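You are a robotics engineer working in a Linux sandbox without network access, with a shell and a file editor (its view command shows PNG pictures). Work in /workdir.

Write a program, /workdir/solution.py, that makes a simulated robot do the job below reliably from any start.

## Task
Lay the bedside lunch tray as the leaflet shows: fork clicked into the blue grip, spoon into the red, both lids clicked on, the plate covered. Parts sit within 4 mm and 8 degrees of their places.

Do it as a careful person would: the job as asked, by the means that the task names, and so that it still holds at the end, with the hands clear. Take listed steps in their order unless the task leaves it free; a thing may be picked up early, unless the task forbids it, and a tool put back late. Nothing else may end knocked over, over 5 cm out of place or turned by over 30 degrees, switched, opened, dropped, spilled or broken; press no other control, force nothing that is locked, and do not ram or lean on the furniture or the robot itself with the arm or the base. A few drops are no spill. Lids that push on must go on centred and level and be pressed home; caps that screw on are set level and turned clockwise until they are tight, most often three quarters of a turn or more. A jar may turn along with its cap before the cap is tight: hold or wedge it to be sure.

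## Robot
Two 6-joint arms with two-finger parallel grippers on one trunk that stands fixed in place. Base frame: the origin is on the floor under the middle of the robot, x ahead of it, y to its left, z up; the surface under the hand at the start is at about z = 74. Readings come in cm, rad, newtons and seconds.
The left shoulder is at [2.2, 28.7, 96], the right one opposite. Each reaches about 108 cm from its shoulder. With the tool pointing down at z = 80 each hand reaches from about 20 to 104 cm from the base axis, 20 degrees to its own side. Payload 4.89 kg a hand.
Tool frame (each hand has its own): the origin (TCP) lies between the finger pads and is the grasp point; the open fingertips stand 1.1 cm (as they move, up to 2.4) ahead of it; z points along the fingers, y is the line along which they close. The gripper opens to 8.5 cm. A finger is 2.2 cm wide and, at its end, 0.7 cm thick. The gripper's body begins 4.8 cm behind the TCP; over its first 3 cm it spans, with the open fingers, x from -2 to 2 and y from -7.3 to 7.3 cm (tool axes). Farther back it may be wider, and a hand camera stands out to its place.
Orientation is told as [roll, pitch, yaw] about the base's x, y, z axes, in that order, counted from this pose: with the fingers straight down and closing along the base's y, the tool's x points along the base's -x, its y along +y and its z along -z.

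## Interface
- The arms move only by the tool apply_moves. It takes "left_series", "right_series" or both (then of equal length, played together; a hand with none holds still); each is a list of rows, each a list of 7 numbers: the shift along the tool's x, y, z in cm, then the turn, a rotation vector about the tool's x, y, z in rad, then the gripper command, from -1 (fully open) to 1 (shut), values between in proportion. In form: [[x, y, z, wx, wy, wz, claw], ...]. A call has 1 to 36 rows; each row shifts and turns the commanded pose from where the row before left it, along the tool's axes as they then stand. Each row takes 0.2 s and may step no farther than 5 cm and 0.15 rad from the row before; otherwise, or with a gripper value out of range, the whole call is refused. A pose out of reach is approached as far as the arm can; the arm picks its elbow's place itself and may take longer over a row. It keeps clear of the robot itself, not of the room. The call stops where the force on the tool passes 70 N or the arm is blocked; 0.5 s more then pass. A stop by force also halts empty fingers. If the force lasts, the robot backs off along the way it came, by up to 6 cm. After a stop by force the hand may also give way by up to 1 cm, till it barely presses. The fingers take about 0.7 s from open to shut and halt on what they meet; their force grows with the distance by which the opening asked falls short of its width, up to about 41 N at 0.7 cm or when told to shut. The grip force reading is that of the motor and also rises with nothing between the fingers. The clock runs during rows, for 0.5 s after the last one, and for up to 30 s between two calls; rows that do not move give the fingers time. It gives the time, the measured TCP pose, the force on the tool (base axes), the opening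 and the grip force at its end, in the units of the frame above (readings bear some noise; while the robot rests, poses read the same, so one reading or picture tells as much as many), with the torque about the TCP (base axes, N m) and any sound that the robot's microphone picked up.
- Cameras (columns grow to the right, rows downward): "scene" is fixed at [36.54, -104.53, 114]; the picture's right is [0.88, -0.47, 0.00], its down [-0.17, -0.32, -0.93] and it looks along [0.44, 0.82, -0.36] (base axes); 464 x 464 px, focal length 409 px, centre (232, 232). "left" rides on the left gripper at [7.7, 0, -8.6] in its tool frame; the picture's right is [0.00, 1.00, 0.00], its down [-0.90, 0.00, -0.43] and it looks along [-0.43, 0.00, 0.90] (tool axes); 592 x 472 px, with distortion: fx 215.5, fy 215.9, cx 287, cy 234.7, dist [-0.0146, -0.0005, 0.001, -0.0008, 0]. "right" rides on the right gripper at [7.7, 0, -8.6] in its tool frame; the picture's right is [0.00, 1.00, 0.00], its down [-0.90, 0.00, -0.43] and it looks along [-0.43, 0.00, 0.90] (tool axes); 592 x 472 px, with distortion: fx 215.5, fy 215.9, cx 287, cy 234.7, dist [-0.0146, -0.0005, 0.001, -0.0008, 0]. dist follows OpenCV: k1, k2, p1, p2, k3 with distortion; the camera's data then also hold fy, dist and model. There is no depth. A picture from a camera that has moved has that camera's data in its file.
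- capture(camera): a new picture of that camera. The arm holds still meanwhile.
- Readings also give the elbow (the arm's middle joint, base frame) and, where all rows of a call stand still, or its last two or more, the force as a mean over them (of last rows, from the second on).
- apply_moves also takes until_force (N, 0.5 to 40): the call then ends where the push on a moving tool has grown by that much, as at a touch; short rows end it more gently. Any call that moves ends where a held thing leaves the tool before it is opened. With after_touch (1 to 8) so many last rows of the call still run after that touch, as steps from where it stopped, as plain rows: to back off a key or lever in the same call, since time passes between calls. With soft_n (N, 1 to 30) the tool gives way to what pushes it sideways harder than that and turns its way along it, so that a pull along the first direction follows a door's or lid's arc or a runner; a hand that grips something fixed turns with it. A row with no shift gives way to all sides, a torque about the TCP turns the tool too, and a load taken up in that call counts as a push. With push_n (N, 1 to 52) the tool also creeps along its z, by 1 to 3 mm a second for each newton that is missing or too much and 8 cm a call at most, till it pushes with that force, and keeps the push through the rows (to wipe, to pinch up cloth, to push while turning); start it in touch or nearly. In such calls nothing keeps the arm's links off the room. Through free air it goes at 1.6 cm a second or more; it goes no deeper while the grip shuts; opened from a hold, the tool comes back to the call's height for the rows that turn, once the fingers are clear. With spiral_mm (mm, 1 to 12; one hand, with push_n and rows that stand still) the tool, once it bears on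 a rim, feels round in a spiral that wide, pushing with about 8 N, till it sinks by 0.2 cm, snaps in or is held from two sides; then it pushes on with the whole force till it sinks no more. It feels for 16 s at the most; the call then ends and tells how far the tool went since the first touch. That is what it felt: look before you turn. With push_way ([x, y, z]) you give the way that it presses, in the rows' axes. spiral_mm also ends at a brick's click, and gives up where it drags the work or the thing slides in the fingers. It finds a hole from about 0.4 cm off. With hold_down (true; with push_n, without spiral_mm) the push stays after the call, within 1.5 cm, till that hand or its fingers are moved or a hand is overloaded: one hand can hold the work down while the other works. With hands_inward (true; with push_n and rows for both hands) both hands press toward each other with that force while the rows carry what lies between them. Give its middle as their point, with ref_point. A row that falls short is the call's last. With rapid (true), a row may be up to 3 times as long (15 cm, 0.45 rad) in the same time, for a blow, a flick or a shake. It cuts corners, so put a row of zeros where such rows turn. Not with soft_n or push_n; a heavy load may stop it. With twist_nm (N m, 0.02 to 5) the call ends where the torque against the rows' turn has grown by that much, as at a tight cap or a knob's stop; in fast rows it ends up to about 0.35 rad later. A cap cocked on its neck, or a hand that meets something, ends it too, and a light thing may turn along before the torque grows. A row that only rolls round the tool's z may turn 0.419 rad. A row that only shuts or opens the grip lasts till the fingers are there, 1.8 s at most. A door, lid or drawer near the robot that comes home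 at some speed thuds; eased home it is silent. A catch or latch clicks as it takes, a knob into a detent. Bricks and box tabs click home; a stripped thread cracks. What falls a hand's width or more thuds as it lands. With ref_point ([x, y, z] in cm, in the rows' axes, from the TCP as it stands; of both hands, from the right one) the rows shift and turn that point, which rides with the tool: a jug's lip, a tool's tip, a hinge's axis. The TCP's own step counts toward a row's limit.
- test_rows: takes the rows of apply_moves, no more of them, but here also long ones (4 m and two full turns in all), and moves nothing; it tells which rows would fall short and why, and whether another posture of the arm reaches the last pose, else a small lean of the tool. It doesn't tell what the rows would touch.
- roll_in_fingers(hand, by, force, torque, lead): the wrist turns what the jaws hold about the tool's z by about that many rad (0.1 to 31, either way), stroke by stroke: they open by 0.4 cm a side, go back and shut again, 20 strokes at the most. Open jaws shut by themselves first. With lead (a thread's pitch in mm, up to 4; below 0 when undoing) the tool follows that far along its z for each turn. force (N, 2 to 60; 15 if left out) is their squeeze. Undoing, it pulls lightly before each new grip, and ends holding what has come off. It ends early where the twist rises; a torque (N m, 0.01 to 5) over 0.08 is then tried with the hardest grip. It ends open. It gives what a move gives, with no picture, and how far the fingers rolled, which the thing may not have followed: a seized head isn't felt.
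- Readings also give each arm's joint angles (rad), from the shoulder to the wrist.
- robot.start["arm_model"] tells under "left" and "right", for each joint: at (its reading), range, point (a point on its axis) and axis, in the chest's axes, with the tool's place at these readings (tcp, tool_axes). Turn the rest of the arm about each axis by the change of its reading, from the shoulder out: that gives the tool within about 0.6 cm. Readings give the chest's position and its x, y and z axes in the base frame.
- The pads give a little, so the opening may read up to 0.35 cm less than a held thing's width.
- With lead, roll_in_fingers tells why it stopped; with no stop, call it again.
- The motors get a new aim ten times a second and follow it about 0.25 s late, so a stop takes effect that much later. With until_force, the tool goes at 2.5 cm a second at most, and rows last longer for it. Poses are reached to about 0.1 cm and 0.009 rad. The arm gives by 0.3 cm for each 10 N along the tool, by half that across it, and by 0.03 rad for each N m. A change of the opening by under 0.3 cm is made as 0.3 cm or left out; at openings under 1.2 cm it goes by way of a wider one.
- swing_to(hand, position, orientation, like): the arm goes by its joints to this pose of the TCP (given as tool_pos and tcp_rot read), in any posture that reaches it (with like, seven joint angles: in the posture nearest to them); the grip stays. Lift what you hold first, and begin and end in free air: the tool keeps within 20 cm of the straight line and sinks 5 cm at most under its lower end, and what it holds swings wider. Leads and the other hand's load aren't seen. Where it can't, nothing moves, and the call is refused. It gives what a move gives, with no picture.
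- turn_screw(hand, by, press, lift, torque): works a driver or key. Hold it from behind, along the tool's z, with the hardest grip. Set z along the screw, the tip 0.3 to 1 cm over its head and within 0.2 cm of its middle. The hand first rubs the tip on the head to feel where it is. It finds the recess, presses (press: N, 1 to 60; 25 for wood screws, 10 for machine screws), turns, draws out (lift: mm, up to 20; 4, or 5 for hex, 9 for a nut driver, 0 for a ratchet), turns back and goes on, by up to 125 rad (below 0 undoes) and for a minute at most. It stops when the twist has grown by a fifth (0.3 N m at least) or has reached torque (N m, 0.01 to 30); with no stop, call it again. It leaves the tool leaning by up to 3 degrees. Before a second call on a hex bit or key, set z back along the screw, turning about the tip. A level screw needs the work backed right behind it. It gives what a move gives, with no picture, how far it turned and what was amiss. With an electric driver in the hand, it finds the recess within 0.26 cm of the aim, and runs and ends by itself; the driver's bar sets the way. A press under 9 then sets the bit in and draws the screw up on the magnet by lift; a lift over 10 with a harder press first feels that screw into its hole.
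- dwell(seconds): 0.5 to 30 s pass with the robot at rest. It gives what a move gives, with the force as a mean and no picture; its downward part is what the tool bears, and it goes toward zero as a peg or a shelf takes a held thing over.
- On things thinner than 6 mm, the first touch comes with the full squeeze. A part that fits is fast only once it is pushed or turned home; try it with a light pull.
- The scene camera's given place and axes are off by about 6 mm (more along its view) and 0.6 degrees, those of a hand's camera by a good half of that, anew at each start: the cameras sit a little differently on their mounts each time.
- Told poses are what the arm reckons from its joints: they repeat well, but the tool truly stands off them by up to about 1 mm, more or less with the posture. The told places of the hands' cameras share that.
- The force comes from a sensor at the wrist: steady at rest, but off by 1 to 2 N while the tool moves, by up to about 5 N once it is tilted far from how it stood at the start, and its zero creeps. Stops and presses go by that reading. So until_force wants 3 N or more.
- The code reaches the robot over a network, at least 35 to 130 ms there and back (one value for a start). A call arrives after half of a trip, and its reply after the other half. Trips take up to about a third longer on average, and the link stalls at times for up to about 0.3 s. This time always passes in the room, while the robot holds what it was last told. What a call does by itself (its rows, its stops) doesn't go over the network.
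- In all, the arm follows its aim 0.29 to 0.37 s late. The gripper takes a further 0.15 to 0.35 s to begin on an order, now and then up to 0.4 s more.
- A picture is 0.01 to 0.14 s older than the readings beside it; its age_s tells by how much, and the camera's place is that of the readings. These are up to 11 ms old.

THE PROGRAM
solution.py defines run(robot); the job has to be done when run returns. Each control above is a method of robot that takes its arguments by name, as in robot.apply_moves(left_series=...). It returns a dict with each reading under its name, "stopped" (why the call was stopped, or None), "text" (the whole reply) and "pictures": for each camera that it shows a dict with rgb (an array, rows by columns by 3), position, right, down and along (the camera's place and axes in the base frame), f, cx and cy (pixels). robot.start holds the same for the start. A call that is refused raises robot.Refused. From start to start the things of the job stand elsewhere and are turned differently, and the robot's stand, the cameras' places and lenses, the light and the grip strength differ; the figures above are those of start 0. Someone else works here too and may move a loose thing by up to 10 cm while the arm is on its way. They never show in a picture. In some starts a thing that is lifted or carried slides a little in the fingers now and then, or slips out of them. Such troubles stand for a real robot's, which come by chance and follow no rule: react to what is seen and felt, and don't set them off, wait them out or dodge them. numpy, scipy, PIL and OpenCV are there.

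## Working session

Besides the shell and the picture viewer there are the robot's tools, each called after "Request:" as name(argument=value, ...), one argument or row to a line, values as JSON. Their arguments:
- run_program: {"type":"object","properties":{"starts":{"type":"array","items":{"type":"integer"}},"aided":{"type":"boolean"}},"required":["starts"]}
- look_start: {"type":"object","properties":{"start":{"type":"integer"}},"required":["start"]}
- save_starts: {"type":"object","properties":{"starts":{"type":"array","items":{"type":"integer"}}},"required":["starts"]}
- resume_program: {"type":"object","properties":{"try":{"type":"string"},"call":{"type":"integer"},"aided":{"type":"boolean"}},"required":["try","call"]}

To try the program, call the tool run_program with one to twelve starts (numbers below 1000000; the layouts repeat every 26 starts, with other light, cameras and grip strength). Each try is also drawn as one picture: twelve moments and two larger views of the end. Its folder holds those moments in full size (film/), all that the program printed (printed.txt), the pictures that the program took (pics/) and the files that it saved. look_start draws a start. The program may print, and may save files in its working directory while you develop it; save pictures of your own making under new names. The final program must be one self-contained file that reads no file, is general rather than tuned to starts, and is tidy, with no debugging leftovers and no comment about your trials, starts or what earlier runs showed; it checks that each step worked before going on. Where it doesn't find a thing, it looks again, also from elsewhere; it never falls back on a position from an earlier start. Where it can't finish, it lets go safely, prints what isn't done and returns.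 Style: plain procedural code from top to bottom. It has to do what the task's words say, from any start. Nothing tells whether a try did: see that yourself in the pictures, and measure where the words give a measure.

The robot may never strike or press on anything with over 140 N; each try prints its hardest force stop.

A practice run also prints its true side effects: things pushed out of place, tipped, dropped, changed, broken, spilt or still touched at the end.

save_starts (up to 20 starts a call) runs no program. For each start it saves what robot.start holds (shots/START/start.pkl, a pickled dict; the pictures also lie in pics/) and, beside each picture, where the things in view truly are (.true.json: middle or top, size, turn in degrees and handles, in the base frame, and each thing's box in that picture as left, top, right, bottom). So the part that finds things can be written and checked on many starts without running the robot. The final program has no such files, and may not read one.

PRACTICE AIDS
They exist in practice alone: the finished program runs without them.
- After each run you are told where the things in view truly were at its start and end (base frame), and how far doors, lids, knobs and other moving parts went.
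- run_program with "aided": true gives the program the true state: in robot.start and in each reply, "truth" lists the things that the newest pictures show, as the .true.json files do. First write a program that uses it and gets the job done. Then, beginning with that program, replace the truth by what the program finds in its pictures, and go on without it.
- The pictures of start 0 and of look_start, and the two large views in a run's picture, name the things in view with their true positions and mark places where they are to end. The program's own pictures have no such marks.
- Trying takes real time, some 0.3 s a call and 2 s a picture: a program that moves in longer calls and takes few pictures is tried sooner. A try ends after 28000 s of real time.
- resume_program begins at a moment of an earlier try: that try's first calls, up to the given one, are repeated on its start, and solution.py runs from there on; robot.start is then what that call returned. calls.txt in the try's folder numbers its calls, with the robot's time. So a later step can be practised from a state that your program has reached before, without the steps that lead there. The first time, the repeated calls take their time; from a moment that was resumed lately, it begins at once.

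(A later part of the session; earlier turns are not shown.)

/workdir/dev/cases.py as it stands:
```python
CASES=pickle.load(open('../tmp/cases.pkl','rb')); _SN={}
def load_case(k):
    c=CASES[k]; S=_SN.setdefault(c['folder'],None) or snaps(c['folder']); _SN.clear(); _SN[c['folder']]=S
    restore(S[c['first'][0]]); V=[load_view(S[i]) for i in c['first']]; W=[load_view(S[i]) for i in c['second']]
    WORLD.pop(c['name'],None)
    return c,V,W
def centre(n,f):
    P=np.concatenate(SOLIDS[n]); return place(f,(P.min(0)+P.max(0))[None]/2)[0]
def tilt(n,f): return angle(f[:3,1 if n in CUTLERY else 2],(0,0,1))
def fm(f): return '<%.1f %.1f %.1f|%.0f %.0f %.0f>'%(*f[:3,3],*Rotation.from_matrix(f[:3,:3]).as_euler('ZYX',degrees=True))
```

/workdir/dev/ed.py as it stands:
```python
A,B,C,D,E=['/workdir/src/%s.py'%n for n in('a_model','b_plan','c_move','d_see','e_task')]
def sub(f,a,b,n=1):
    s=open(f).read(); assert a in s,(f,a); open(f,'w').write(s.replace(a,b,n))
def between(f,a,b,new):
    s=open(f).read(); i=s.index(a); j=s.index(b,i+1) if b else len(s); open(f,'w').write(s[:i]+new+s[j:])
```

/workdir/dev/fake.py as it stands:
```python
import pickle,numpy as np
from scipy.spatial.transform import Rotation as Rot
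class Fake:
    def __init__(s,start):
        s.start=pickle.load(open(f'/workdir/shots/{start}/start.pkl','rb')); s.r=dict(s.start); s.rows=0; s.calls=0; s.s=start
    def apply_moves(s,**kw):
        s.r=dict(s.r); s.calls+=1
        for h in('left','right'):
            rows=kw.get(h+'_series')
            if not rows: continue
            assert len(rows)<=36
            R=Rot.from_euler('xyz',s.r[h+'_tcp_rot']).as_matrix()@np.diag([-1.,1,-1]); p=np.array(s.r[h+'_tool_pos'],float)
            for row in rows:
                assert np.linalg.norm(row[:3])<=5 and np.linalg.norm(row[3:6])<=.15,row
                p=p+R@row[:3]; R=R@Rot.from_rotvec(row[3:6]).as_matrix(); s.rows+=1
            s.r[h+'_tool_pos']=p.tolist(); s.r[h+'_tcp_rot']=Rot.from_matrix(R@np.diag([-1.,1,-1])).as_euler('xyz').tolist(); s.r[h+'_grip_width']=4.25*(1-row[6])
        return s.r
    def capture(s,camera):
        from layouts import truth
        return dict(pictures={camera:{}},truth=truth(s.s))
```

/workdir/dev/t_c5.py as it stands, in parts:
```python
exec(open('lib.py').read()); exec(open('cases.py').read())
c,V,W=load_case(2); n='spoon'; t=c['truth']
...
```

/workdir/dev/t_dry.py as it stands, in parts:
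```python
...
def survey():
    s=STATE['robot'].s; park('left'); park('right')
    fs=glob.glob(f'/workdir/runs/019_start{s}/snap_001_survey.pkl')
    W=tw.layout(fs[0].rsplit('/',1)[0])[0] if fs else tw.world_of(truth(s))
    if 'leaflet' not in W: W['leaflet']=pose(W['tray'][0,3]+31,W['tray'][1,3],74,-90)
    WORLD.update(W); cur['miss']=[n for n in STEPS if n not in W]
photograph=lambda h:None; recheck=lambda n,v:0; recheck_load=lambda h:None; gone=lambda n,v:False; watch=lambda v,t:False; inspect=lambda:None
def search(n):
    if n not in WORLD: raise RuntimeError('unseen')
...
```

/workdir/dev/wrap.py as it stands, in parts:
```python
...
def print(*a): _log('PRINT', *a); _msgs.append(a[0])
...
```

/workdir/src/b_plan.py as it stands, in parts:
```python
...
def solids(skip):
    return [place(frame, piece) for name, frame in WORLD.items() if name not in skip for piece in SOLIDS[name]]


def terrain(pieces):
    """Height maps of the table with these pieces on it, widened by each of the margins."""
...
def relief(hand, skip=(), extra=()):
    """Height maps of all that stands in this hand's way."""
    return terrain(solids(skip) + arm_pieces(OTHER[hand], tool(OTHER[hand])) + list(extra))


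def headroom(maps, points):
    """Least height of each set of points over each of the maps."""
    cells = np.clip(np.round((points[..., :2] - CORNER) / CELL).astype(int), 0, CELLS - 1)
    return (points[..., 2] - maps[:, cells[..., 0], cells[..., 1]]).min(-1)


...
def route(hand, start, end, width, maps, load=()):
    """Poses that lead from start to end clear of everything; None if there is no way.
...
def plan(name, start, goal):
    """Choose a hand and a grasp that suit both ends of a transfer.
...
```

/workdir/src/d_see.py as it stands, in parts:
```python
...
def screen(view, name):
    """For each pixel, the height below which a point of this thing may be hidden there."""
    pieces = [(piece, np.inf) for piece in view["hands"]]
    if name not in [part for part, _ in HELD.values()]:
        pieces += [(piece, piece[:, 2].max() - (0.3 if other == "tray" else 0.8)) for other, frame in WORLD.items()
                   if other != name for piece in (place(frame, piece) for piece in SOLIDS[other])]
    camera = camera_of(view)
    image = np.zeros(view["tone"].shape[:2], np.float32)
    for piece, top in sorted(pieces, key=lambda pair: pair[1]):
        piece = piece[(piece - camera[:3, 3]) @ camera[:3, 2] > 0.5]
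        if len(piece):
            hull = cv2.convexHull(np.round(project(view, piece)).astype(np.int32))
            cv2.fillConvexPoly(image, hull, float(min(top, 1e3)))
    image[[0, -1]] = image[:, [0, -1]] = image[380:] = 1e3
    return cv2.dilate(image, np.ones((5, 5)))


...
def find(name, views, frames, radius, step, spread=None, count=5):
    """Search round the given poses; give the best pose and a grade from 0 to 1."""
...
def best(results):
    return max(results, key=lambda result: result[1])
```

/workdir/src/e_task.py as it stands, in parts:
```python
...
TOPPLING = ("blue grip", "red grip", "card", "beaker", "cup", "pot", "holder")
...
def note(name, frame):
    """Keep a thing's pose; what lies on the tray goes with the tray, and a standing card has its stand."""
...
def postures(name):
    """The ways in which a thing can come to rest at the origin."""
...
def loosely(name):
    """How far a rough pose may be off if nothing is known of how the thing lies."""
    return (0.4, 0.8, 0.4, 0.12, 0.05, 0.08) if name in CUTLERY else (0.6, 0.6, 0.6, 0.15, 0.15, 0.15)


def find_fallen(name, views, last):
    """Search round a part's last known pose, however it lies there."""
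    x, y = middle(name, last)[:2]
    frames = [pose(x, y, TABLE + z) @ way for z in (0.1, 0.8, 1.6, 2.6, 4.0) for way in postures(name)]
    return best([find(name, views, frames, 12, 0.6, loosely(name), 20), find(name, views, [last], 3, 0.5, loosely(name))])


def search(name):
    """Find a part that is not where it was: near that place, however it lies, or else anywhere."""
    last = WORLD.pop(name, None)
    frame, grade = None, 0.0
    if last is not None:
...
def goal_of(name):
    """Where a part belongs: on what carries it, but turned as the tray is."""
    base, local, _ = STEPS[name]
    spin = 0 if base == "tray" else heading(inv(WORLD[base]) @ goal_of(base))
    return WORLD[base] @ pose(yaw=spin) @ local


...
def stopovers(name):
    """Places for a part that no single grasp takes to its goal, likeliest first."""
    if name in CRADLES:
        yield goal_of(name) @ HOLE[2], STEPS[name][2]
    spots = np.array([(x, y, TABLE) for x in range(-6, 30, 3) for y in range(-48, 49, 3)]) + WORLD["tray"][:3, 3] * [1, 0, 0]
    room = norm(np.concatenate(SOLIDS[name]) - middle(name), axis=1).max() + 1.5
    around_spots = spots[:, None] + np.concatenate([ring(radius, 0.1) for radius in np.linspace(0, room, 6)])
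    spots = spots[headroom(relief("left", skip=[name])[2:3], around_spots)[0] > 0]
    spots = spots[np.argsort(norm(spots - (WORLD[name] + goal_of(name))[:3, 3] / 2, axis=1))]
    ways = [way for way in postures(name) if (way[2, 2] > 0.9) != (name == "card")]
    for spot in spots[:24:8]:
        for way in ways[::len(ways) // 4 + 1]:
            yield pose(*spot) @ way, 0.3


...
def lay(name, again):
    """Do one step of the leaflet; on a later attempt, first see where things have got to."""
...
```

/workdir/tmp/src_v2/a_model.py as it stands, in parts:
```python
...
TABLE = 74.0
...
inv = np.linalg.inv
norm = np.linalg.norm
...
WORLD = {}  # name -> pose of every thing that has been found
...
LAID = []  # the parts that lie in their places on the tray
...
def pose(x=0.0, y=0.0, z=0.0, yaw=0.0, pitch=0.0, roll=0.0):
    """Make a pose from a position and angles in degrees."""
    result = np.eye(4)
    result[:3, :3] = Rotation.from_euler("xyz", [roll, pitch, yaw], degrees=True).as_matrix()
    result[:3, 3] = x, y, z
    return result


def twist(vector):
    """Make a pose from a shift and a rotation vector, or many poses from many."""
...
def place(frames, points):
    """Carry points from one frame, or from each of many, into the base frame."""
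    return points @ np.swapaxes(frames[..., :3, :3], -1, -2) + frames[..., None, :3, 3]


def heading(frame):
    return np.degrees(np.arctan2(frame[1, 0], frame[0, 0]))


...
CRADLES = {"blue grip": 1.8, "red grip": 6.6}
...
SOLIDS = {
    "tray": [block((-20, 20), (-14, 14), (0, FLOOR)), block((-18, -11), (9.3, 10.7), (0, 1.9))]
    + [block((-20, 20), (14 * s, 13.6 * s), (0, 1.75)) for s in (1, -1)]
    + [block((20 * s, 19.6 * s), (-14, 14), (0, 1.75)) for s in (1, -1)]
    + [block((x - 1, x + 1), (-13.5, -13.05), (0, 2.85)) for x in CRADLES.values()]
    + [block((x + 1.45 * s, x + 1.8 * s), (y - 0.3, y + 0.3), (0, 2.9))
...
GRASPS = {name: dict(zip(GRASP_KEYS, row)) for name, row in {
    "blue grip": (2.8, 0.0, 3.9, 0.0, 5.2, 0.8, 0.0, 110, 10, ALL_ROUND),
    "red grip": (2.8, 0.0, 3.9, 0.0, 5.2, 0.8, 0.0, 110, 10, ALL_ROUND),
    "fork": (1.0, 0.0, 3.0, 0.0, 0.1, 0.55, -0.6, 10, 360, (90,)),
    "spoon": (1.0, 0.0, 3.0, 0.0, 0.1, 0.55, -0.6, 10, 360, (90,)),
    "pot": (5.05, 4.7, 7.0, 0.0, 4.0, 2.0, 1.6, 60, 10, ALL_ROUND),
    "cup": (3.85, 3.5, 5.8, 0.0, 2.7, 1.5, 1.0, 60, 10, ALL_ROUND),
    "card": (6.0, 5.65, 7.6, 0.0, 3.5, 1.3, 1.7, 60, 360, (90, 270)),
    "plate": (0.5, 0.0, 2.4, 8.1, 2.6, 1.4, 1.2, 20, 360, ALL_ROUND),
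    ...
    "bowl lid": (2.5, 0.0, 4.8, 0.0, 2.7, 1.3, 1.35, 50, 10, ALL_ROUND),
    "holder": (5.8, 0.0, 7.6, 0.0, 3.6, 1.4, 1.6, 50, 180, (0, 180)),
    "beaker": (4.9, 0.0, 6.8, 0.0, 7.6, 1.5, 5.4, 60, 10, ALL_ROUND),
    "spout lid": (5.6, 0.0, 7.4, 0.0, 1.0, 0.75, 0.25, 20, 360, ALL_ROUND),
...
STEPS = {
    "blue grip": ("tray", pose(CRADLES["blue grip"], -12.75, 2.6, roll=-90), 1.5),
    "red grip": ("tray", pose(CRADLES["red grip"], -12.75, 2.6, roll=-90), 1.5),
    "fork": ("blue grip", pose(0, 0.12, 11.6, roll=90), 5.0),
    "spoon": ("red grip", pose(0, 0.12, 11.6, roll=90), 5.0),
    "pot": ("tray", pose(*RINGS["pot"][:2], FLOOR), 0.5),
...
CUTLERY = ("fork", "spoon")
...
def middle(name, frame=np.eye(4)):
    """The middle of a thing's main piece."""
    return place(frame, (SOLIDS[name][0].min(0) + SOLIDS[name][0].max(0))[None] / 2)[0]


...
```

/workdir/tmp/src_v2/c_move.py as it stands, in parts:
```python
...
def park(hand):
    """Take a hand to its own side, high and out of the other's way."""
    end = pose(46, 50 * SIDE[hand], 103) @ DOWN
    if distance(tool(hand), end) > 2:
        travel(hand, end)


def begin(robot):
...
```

```bash
cd /workdir/dev; python - <<'EOF'
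from ed import *
sub(D,'''        pieces += [(piece, piece[:, 2].max() - (0.3 if other == "tray" else 0.8)) for other, frame in WORLD.items()
                   if other != name for piece in (place(frame, piece) for piece in SOLIDS[other])]''','''        slack = {"tray": 0.3, "fork": -1.0, "spoon": -1.0}
        pieces += [(piece, piece[:, 2].max() - slack.get(other, 0.8)) for other, frame in WORLD.items()
                   if other != name for piece in (place(frame, piece) for piece in SOLIDS[other])]''')
between(E,'def find_fallen(','def search(','''def find_fallen(name, views, last):
    """Search round a part's last known pose, however it lies there; a near fit counts for more."""
    x, y = middle(name, last)[:2]
    ways = [way @ pose(*-middle(name) * [1, 1, 0]) if name in CUTLERY else way for way in postures(name)]
    frames = [pose(x, y, TABLE + z) @ way for z in (0.1, 0.8, 1.6, 2.6, 4.0) for way in ways]
    near = best([find(name, views, frames, 5, 0.45, loosely(name), 12), find(name, views, [last], 3, 0.5, loosely(name))])
    far = near if near[1] > 0.65 else find(name, views, frames, 13, 0.6, loosely(name), 20)
    return far if far[1] > 1.12 * near[1] else near


''')
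sub(E,'''    ways = [way @ pose(*-middle(name) * [1, 1, 0]) if name in CUTLERY else way for way in postures(name)]
    frames = [pose(x, y, TABLE + z) @ way for z in (0.1, 0.8, 1.6, 2.6, 4.0) for way in ways]''','''    frames = [pose(x, y, TABLE + z) @ way for z in (0.1, 0.8, 1.6, 2.6, 4.0) for way in postures(name)]''')
sub(E,'''    x, y = middle(name, last)[:2]
    frames''','''    x, y = place(last, np.concatenate(SOLIDS[name])).mean(0)[:2]
    frames''')
sub(A,'"pot": (5.05, 4.7, 7.0, 0.0, 4.0, 2.0, 1.6, 60,','"pot": (5.05, 4.7, 7.0, 0.0, 4.0, 2.0, 1.6, 100,')
sub(A,'"cup": (3.85, 3.5, 5.8, 0.0, 2.7, 1.5, 1.0, 60,','"cup": (3.85, 3.5, 5.8, 0.0, 2.7, 1.5, 1.0, 100,')
sub(A,'"card": (6.0, 5.65, 7.6, 0.0, 3.5, 1.3, 1.7, 60,','"card": (6.0, 5.65, 7.6, 0.0, 3.5, 1.3, 1.7, 110,')
sub(A,'"holder": (5.8, 0.0, 7.6, 0.0, 3.6, 1.4, 1.6, 50,','"holder": (5.8, 0.0, 7.6, 0.0, 3.6, 1.4, 1.6, 50,')
sub(A,'"beaker": (4.9, 0.0, 6.8, 0.0, 7.6, 1.5, 5.4, 60,','"beaker": (4.9, 0.0, 6.8, 0.0, 7.6, 1.5, 5.4, 100,')
sub(E,'''    ways = [way for way in postures(name) if (way[2, 2] > 0.9) != (name == "card")]
    for spot in spots[:24:8]:
        for way in ways[::len(ways) // 4 + 1]:
            yield pose(*spot) @ way, 0.3
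''','''    upright = [way for way in postures(name) if way[2, 2] > 0.9 and name != "card"]
    lying = [pose(yaw=yaw) @ postures(name)[-1] for yaw in range(0, 360, 45) if name in TOPPLING]
    for ways in (upright[::len(upright) // 4 + 1], lying):
        for spot in spots[:36:9]:
            for way in ways:
                yield pose(*spot) @ way, 0.3
''')
EOF
cat > t_cover.py <<'EOF'
"""coverage of recovery planning over made-up drop outcomes"""
__name__='x'; exec(open('t_dry.py').read()); exec(open('cases.py').read())
def rest_on(n,f,maps):
    P=place(f,np.concatenate(SOLIDS[n])); c=middle(n,f); c=P.mean(0)
    T=np.array([(a,b) for a in np.r_[-.42:.43:.035] for b in np.r_[-.42:.43:.035]])
    F=pose(*c)@twist(np.c_[np.zeros((len(T),3)),T,np.zeros(len(T))])@pose(*-c)@f
    h=headroom(maps[:1],place(F,np.concatenate(SOLIDS[n])))[0]; k=(-h+.3*norm(T,axis=1)).argmin()
    return None if np.abs(T[k]).max()>.4 else pose(z=-h[k])@F[k]
def setup(s,n):
    f=fake.Fake(s); f.r.update(left_grip_force=9,right_grip_force=9); f.start=f.r; begin(f); survey()
    if n not in WORLD: return None
    if 'stand' not in WORLD and 'card' in WORLD: note('card',WORLD['card'])
    for m in STEPS:
        if m==n: break
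        WORLD[m]=goal_of(m); LAID.append(m)
    return f
def trial(s,n,rng):
    if setup(s,n) is None: return None
    c=plan(n,WORLD[n],goal_of(n))
    if c is None: return None
    hand,grasp,_,end=c; a=pose(z=2.5)@WORLD[n]; b=pose(z=STEPS[n][2]+1.5)@end
    if n in CUTLERY: b=goal_of(n)@pose(0,6.5,1)
    path=route(hand,a@grasp,b@grasp,GRASPS[n]['width'],relief(hand,[n]),[place(inv(grasp),p) for p in SOLIDS[n]])
    if path is None: return None
    f=path[rng.integers(len(path))]@inv(grasp); x,y=place(f,np.concatenate(SOLIDS[n])).mean(0)[:2]
    if n in TOPPLING and n!='holder' and (rng.random()<.7 or n in CRADLES):
        r=3; f=pose(x+rng.normal()*r*(n!='card'),y+rng.normal()*r*(n!='card'),74,rng.uniform(0,360) if n!='card' else heading(f)+rng.normal()*15)@pose(roll=rng.choice([-90,90]))@pose(*-middle(n))
    else: f=pose(*f[:2,3]+rng.normal(size=2),74,heading(f)+rng.normal()*10)
    f=rest_on(n,f,terrain(solids([n])))
    if f is None or middle(n,f)[0]<58: return None
    WORLD[n]=f; park('left'); park('right'); W=dict(WORLD); L=list(LAID)
    try: lay(n,0); return 'ok',f,W,L
    except RuntimeError as e: return str(e),f,W,L
if sys.argv[0]=='t_cover.py':
  for n in sys.argv[2:]:
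    rng=np.random.default_rng(5); res=[]; t0=time.time(); fails=[]
    while len(res)<int(sys.argv[1]):
        s=int(rng.integers(12)); r=trial(s,n,rng)
        if r:
            res.append(r[0]=='ok')
            if r[0]!='ok': fails.append((s,n)+r); print('  ',s,n,r[0],'mid',middle(n,r[1]).round(1),'tray uv',place(inv(WORLD['tray']),middle(n,r[1])[None])[0,:2].round(1),fm(r[1]),flush=True)
    print(n,'ok %d/%d'%(sum(res),len(res)),'%.0fs'%(time.time()-t0),flush=True); pickle.dump(fails,open('../tmp/fails_%s.pkl'%n.replace(' ',''),'wb'))
EOF
timeout 560 python t_cover.py 20 card pot > ../tmp/o1 2>&1 & timeout 560 python t_cover.py 20 fork cup > ../tmp/o2 2>&1; wait; cat ../tmp/o1 ../tmp/o2
```

```text
   3 card no hand can take the card to its place mid [93.  -0.5 74.2] tray uv [-10.5  20.3] <90.8 -1.8 74.2|-60 -0 -90>
   7 card no hand can take the card to its place mid [81.3 -1.6 76.1] tray uv [-14.3  12.3] <79.0 -0.8 76.1|-110 -1 -92>
   1 card no hand can take the card to its place mid [84.3  8.6 74.2] tray uv [-7.7 17.8] <86.7 7.8 74.2|-109 -0 90>
   3 card no hand can take the card to its place mid [93.3 -0.7 74.2] tray uv [-10.4  20.6] <95.7 -1.5 74.2|-108 -0 90>
   0 card no hand can take the card to its place mid [91.2 -1.2 75.1] tray uv [-12.6  17.1] <89.1 -0.0 75.8|-117 -4 -106>
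   11 card no hand can take the card to its place mid [85.9 14.8 76.1] tray uv [-14.4  10.2] <83.4 14.4 76.1|-81 -0 -90>
   7 card no hand can take the card to its place mid [87.7 -2.2 76.2] tray uv [-13.5  18.7] <85.6 -3.5 76.2|-61 -0 -90>
   8 card no hand can take the card to its place mid [82.9  6.1 76. ] tray uv [-16.8  13.5] <85.4 6.1 76.0|-91 0 90>
   6 card no hand can take the card to its place mid [86.5  7.6 76. ] tray uv [-12.7  13.9] <84.0 7.3 76.0|-84 -0 -90>
   5 card no hand can take the card to its place mid [96.9  9.3 75.3] tray uv [-19.3  17.4] <94.6 10.0 74.5|-106 6 -71>
   5 card no hand can take the card to its place mid [90.3  5.  76.1] tray uv [-15.   10.8] <88.1 3.9 76.1|-62 0 -90>
   4 card no hand can take the card to its place mid [89.6  6.8 76.2] tray uv [-16.2  21. ] <92.0 6.0 76.2|-107 -0 90>
   2 card no hand can take the card to its place mid [80.7 -2.4 75.3] tray uv [-6.  -5.9] <81.3 0.0 75.7|166 -0 -98>
   9 card no hand can take the card to its place mid [82.2  8.  74.7] tray uv [-8.3 17.2] <79.8 8.2 74.3|-94 -2 -82>
   4 card no hand can take the card to its place mid [81.5  5.4 76. ] tray uv [-15.   12.9] <84.0 4.9 75.9|-101 -0 88>
   6 card no hand can take the card to its place mid [86.5  7.6 76. ] tray uv [-12.7  13.9] <84.0 7.8 76.0|-95 -0 -90>
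   9 card no hand can take the card to its place mid [76.5 12.8 76.1] tray uv [-13.2  11.5] <74.1 13.6 76.2|-109 -1 -92>
   8 card no hand can take the card to its place mid [83.6  6.6 76. ] tray uv [-17.3  14.2] <81.6 5.1 76.0|-54 -0 -90>
card ok 2/20 66s
pot ok 20/20 38s
   0 fork no hand can take the fork to its place mid [ 67.7 -35.4  75.8] tray uv [22.4 -5.2] <69.5 -37.1 75.4|-134 -4 -4>
fork ok 19/20 27s
cup ok 20/20 40s
```

```bash
cd /workdir; wc -l src/*.py; cat src/a_model.py
```

```text
  209 src/a_model.py
  221 src/b_plan.py
  108 src/c_move.py
  367 src/d_see.py
  559 src/e_task.py
 1464 total
"""Lay the bedside lunch tray in the order of its leaflet.

Lengths are in cm and poses are 4 x 4 matrices in the base frame. A part's own
frame has z up and its origin under its middle; the tray's x points to the
diner's right and its y away from the diner. A step that goes wrong raises
RuntimeError, and is then tried again from what the cameras show.
"""
import cv2
import numpy as np
from scipy.ndimage import gaussian_filter1d, maximum_filter1d
from scipy.spatial.transform import Rotation

TABLE = 74.0
SIDE = {"left": 1, "right": -1}
OTHER = {"left": "right", "right": "left"}
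inv = np.linalg.inv
norm = np.linalg.norm

STATE = {}  # the robot, its newest reading, the jaw commands and camera mounts
WORLD = {}  # name -> pose of every thing that has been found
HELD = {}  # hand -> (name, pose of that part in the tool frame)
LAID = []  # the parts that lie in their places on the tray


# ------------------------------------------------------------------- poses

def pose(x=0.0, y=0.0, z=0.0, yaw=0.0, pitch=0.0, roll=0.0):
    """Make a pose from a position and angles in degrees."""
    result = np.eye(4)
    result[:3, :3] = Rotation.from_euler("xyz", [roll, pitch, yaw], degrees=True).as_matrix()
    result[:3, 3] = x, y, z
    return result


def twist(vector):
    """Make a pose from a shift and a rotation vector, or many poses from many."""
    vector = np.array(vector, float)
    result = np.tile(np.eye(4), vector.shape[:-1] + (1, 1))
    result[..., :3, :3] = Rotation.from_rotvec(vector[..., 3:]).as_matrix()
    result[..., :3, 3] = vector[..., :3]
    return result


def untwist(frame):
    return np.r_[frame[:3, 3], Rotation.from_matrix(frame[:3, :3]).as_rotvec()]


def place(frames, points):
    """Carry points from one frame, or from each of many, into the base frame."""
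    return points @ np.swapaxes(frames[..., :3, :3], -1, -2) + frames[..., None, :3, 3]


def heading(frame):
    return np.degrees(np.arctan2(frame[1, 0], frame[0, 0]))


def distance(first, second):
    return norm(first[:3, 3] - second[:3, 3])


def apart(first, second):
    """How far two poses of a small thing differ, in cm, their turn included."""
    return distance(first, second) + 3 * norm(untwist(inv(first) @ second)[3:])


def angle(first, second):
    """Degrees between two unit vectors."""
    return np.degrees(np.arccos(np.clip(first @ second, -1, 1)))


DOWN = pose(pitch=180)


# ------------------------------------------------------------------ shapes

def ring(radius, z, x=0.0, y=0.0):
    turn = np.linspace(0, 2 * np.pi, 49)
    return np.c_[x + radius * np.cos(turn), y + radius * np.sin(turn), np.full(49, z)]


def turned(*profile, x=0.0, y=0.0):
    """Points on a round solid, given as (radius, height) pairs."""
    return np.concatenate([ring(radius, z, x, y) for radius, z in profile])


def block(xs, ys, zs, end=None):
    """Points that fill a box; it tapers if another rectangle ends it."""
    def spread(span):
        return np.linspace(*span, int(abs(span[1] - span[0])) + 2)
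    a, b, c = (grid.ravel() for grid in np.meshgrid(spread(xs), spread(ys), spread(zs)))
    if end is not None:
        share = (c - zs[0]) / (zs[1] - zs[0])
        a = a + share * (end[0][0] + (a - xs[0]) * np.diff(end[0]) / np.diff(xs) - a)
        b = b + share * (end[1][0] + (b - ys[0]) * np.diff(end[1]) / np.diff(ys) - b)
    return np.c_[a, b, c]


FLOOR = 0.7
RINGS = {"plate": (-10.5, -4.0, 6.33), "bowl": (14.6, -8.0, 3.34), "holder": (12.5, 7.8, 3.24),
         "pot": (1.2, 9.8, 2.58), "cup": (-6.2, 9.8, 1.98)}
CRADLES = {"blue grip": 1.8, "red grip": 6.6}
LEAN = pose(roll=-30)
GRIP = [turned((1.3, 0), (1.4, 0.15), (1.4, 9.8), (1.27, 10))]
MOUNDS = (3.2, 1.16), (-2.6, 2.19), (-0.59, -3.35)
HANDLE = block((-0.52, 0.52), (-6.6, 1.6), (0, 0.25))

# Every thing is a list of convex pieces. Cutlery has its origin where it is held.
SOLIDS = {
    "tray": [block((-20, 20), (-14, 14), (0, FLOOR)), block((-18, -11), (9.3, 10.7), (0, 1.9))]
    + [block((-20, 20), (14 * s, 13.6 * s), (0, 1.75)) for s in (1, -1)]
    + [block((20 * s, 19.6 * s), (-14, 14), (0, 1.75)) for s in (1, -1)]
    + [block((x - 1, x + 1), (-13.5, -13.05), (0, 2.85)) for x in CRADLES.values()]
    + [block((x + 1.45 * s, x + 1.8 * s), (y - 0.3, y + 0.3), (0, 2.9))
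       for x in CRADLES.values() for s in (1, -1) for y in (-4, -12)]
    + [np.r_[ring(radius - 0.1, 1.25, x, y)[k:k + 4], ring(radius + 0.1, 1.25, x, y)[k:k + 4]]
       for x, y, radius in RINGS.values() for k in range(0, 48, 3)],
    "leaflet": [place(LEAN, block((-21, 21), (0, 0.5), (z, z + 2))) for z in range(0, 30, 2)],
    "rest": [block((-4.2, 4.2), (-5.35, 4.3), (0, 0.6)), block((-4.2, 4.2), (-5.2, -4.3), (0, 1.4))],
    "stand": [block((-3.8, 3.8), (-2, 2), (0, 0.8)), block((-3.4, 3.4), (-0.7, 0.7), (0.8, 2))],
    "blue grip": GRIP,
    "red grip": GRIP,
    "fork": [HANDLE, np.r_[block((-0.52, 0.52), (1.5, 1.6), (0, 0.25)),
                           block((-1.27, 1.27), (2.9, 4.0), (0, 0.25))],
             block((-1.22, 1.22), (4.0, 7.2), (0.2, 0.5))],
    "spoon": [HANDLE, turned((1.65, 0.3), (0.8, -0.2)) * [1, 1.58, 1] + [0, 4.0, 0]],
    "pot": [turned((2.33, 0), (2.6, 4.42))],
    "cup": [turned((1.67, 0), (2.0, 3.02))],
    "card": [block((-3, 3), (-0.2, 0.2), (0, 5))],
    "plate": [turned((6.0, 0), (8.25, 0.9), (8.28, 3.17))]
    + [turned((2.4, 0.7), (2.33, 1.3), (1.85, 2.1), (0.9, 2.75), x=x, y=y) for x, y in MOUNDS],
    "cover": [turned((8.86, 0), (8.86, 0.9), (8.08, 2.0), (1.2, 3.0)), turned((1.2, 3.0), (1.42, 5.4))],
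    "bowl": [turned((3.0, 0), (4.2, 2.0), (4.2, 4.7))],
    "bowl lid": [turned((4.56, 0), (4.56, 0.72), (4.28, 1.1)), turned((1.08, 1.1), (1.24, 2.95))],
    "holder": [turned((2.9, 0), (2.9, 5.0))]
    + [block((3.0 * s, 6.1 * s), (-0.4, 0.4), (1.5, 4.8)) for s in (1, -1)],
    "beaker": [turned((2.45, 0), (2.45, 9.2))],
    "spout lid": [turned((2.82, 0), (2.82, 0.95), (2.6, 1.32)), turned((1.0, 1.3), (0.52, 3.35), y=-2.0) * [1, 0.76, 1]],
}

# How each part is taken; the jaws close along y after a turn by one of the spins.
# width: between the pads; squeeze: opening asked; gap: opening on the way in;
# out, height: where the pads meet the part; depth: how far the tips reach past that;
# floor: lowest height for a fingertip; lean: most tilt of the tool against the part;
# period: turn that leaves the part looking the same.
ALL_ROUND = range(0, 360, 10)
GRASP_KEYS = "width", "squeeze", "gap", "out", "height", "depth", "floor", "lean", "period", "spins"
GRASPS = {name: dict(zip(GRASP_KEYS, row)) for name, row in {
    "blue grip": (2.8, 0.0, 3.9, 0.0, 5.2, 0.8, 0.0, 110, 10, ALL_ROUND),
    "red grip": (2.8, 0.0, 3.9, 0.0, 5.2, 0.8, 0.0, 110, 10, ALL_ROUND),
    "fork": (1.0, 0.0, 3.0, 0.0, 0.1, 0.55, -0.6, 10, 360, (90,)),
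    "spoon": (1.0, 0.0, 3.0, 0.0, 0.1, 0.55, -0.6, 10, 360, (90,)),
    "pot": (5.05, 4.7, 7.0, 0.0, 4.0, 2.0, 1.6, 100, 10, ALL_ROUND),
    "cup": (3.85, 3.5, 5.8, 0.0, 2.7, 1.5, 1.0, 100, 10, ALL_ROUND),
    "card": (6.0, 5.65, 7.6, 0.0, 3.5, 1.3, 1.7, 110, 360, (90, 270)),
    "plate": (0.5, 0.0, 2.4, 8.1, 2.6, 1.4, 1.2, 20, 360, ALL_ROUND),
    "cover": (2.9, 0.0, 5.2, 0.0, 5.1, 1.6, 3.4, 40, 10, ALL_ROUND),
    "bowl": (0.45, 0.0, 2.4, 4.0, 4.3, 1.3, 3.0, 40, 10, ALL_ROUND),
    "bowl lid": (2.5, 0.0, 4.8, 0.0, 2.7, 1.3, 1.35, 50, 10, ALL_ROUND),
    "holder": (5.8, 0.0, 7.6, 0.0, 3.6, 1.4, 1.6, 50, 180, (0, 180)),
    "beaker": (4.9, 0.0, 6.8, 0.0, 7.6, 1.5, 5.4, 100, 10, ALL_ROUND),
    "spout lid": (5.6, 0.0, 7.4, 0.0, 1.0, 0.75, 0.25, 20, 360, ALL_ROUND),
}.items()}
# Long parts can also be taken this far from the usual point.
ALONG = {"blue grip": [(0, 0, -3), (0, 0, 3)], "red grip": [(0, 0, -3), (0, 0, 3)],
         "fork": [(0, -2.5, 0), (0, -5, 0)], "spoon": [(0, -2.5, 0), (0, -5, 0)], "beaker": [(0, 0, -2)]}

# The leaflet's steps in order: part -> (what it goes on, its pose there, how deep it sinks in).
STEPS = {
    "blue grip": ("tray", pose(CRADLES["blue grip"], -12.75, 2.6, roll=-90), 1.5),
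    "red grip": ("tray", pose(CRADLES["red grip"], -12.75, 2.6, roll=-90), 1.5),
    "fork": ("blue grip", pose(0, 0.12, 11.6, roll=90), 5.0),
    "spoon": ("red grip", pose(0, 0.12, 11.6, roll=90), 5.0),
    "pot": ("tray", pose(*RINGS["pot"][:2], FLOOR), 0.5),
    "cup": ("tray", pose(*RINGS["cup"][:2], FLOOR), 0.5),
    "card": ("tray", pose(-14.5, 10.0, FLOOR), 1.2),
    "plate": ("tray", pose(*RINGS["plate"][:2], FLOOR), 0.5),
    "cover": ("plate", pose(z=2.4), 0.8),
    "bowl": ("tray", pose(*RINGS["bowl"][:2], FLOOR), 0.5),
    "bowl lid": ("bowl", pose(z=4.2), 0.5),
    "holder": ("tray", pose(*RINGS["holder"][:2], FLOOR), 0.5),
    "beaker": ("holder", pose(z=0.4), 4.6),
    "spout lid": ("beaker", pose(z=8.4), 0.8),
}
CUTLERY = ("fork", "spoon")
FLAT = CUTLERY + ("card",)
# Lids that click on: the height of the face that is pressed, and how far the click lowers them.
LIDS = {"bowl lid": (1.1, 0.2), "spout lid": (1.3, 0.2)}


def middle(name, frame=np.eye(4)):
    """The middle of a thing's main piece."""
    return place(frame, (SOLIDS[name][0].min(0) + SOLIDS[name][0].max(0))[None] / 2)[0]


def tip_ahead(width):
    """How far the fingertips stand ahead of the TCP at this opening."""
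    return np.sqrt(5.7 ** 2 - (width / 2 - 0.6) ** 2) - 3.3


def hand_pieces(width):
    """The gripper in its tool frame: two fingers, two linkages, body, cable block, camera."""
    half, tip = width / 2, tip_ahead(width)
    finger = np.r_[block((-1.1, 1.1), (half, half + 0.7), (tip, tip - 4.15)),
                   block((-0.7, 0.7), (half + 0.7, half + 1.15), (tip - 1.2, tip - 4.15))]
    linkage = block((-1.4, 1.4), (half + 0.2, half + 3.0), (tip - 4.15, -8.5), ((-2, 2), (1.0, 7.2)))
    body = np.r_[block((-2, 2), (-2.4, 2.4), (-4.8, -8.5)), turned((3.9, -8.8), (3.9, -13))[::3]]
    return [finger, finger * [1, -1, 1], linkage, linkage * [1, -1, 1], body,
            block((-5.6, -3), (-2.2, 2.2), (-7.5, -12.6)), block((6.3, 8.4), (-2.2, 2.2), (-7.8, -11.6), ((4.0, 10.2), (-2.2, 2.2)))]
```

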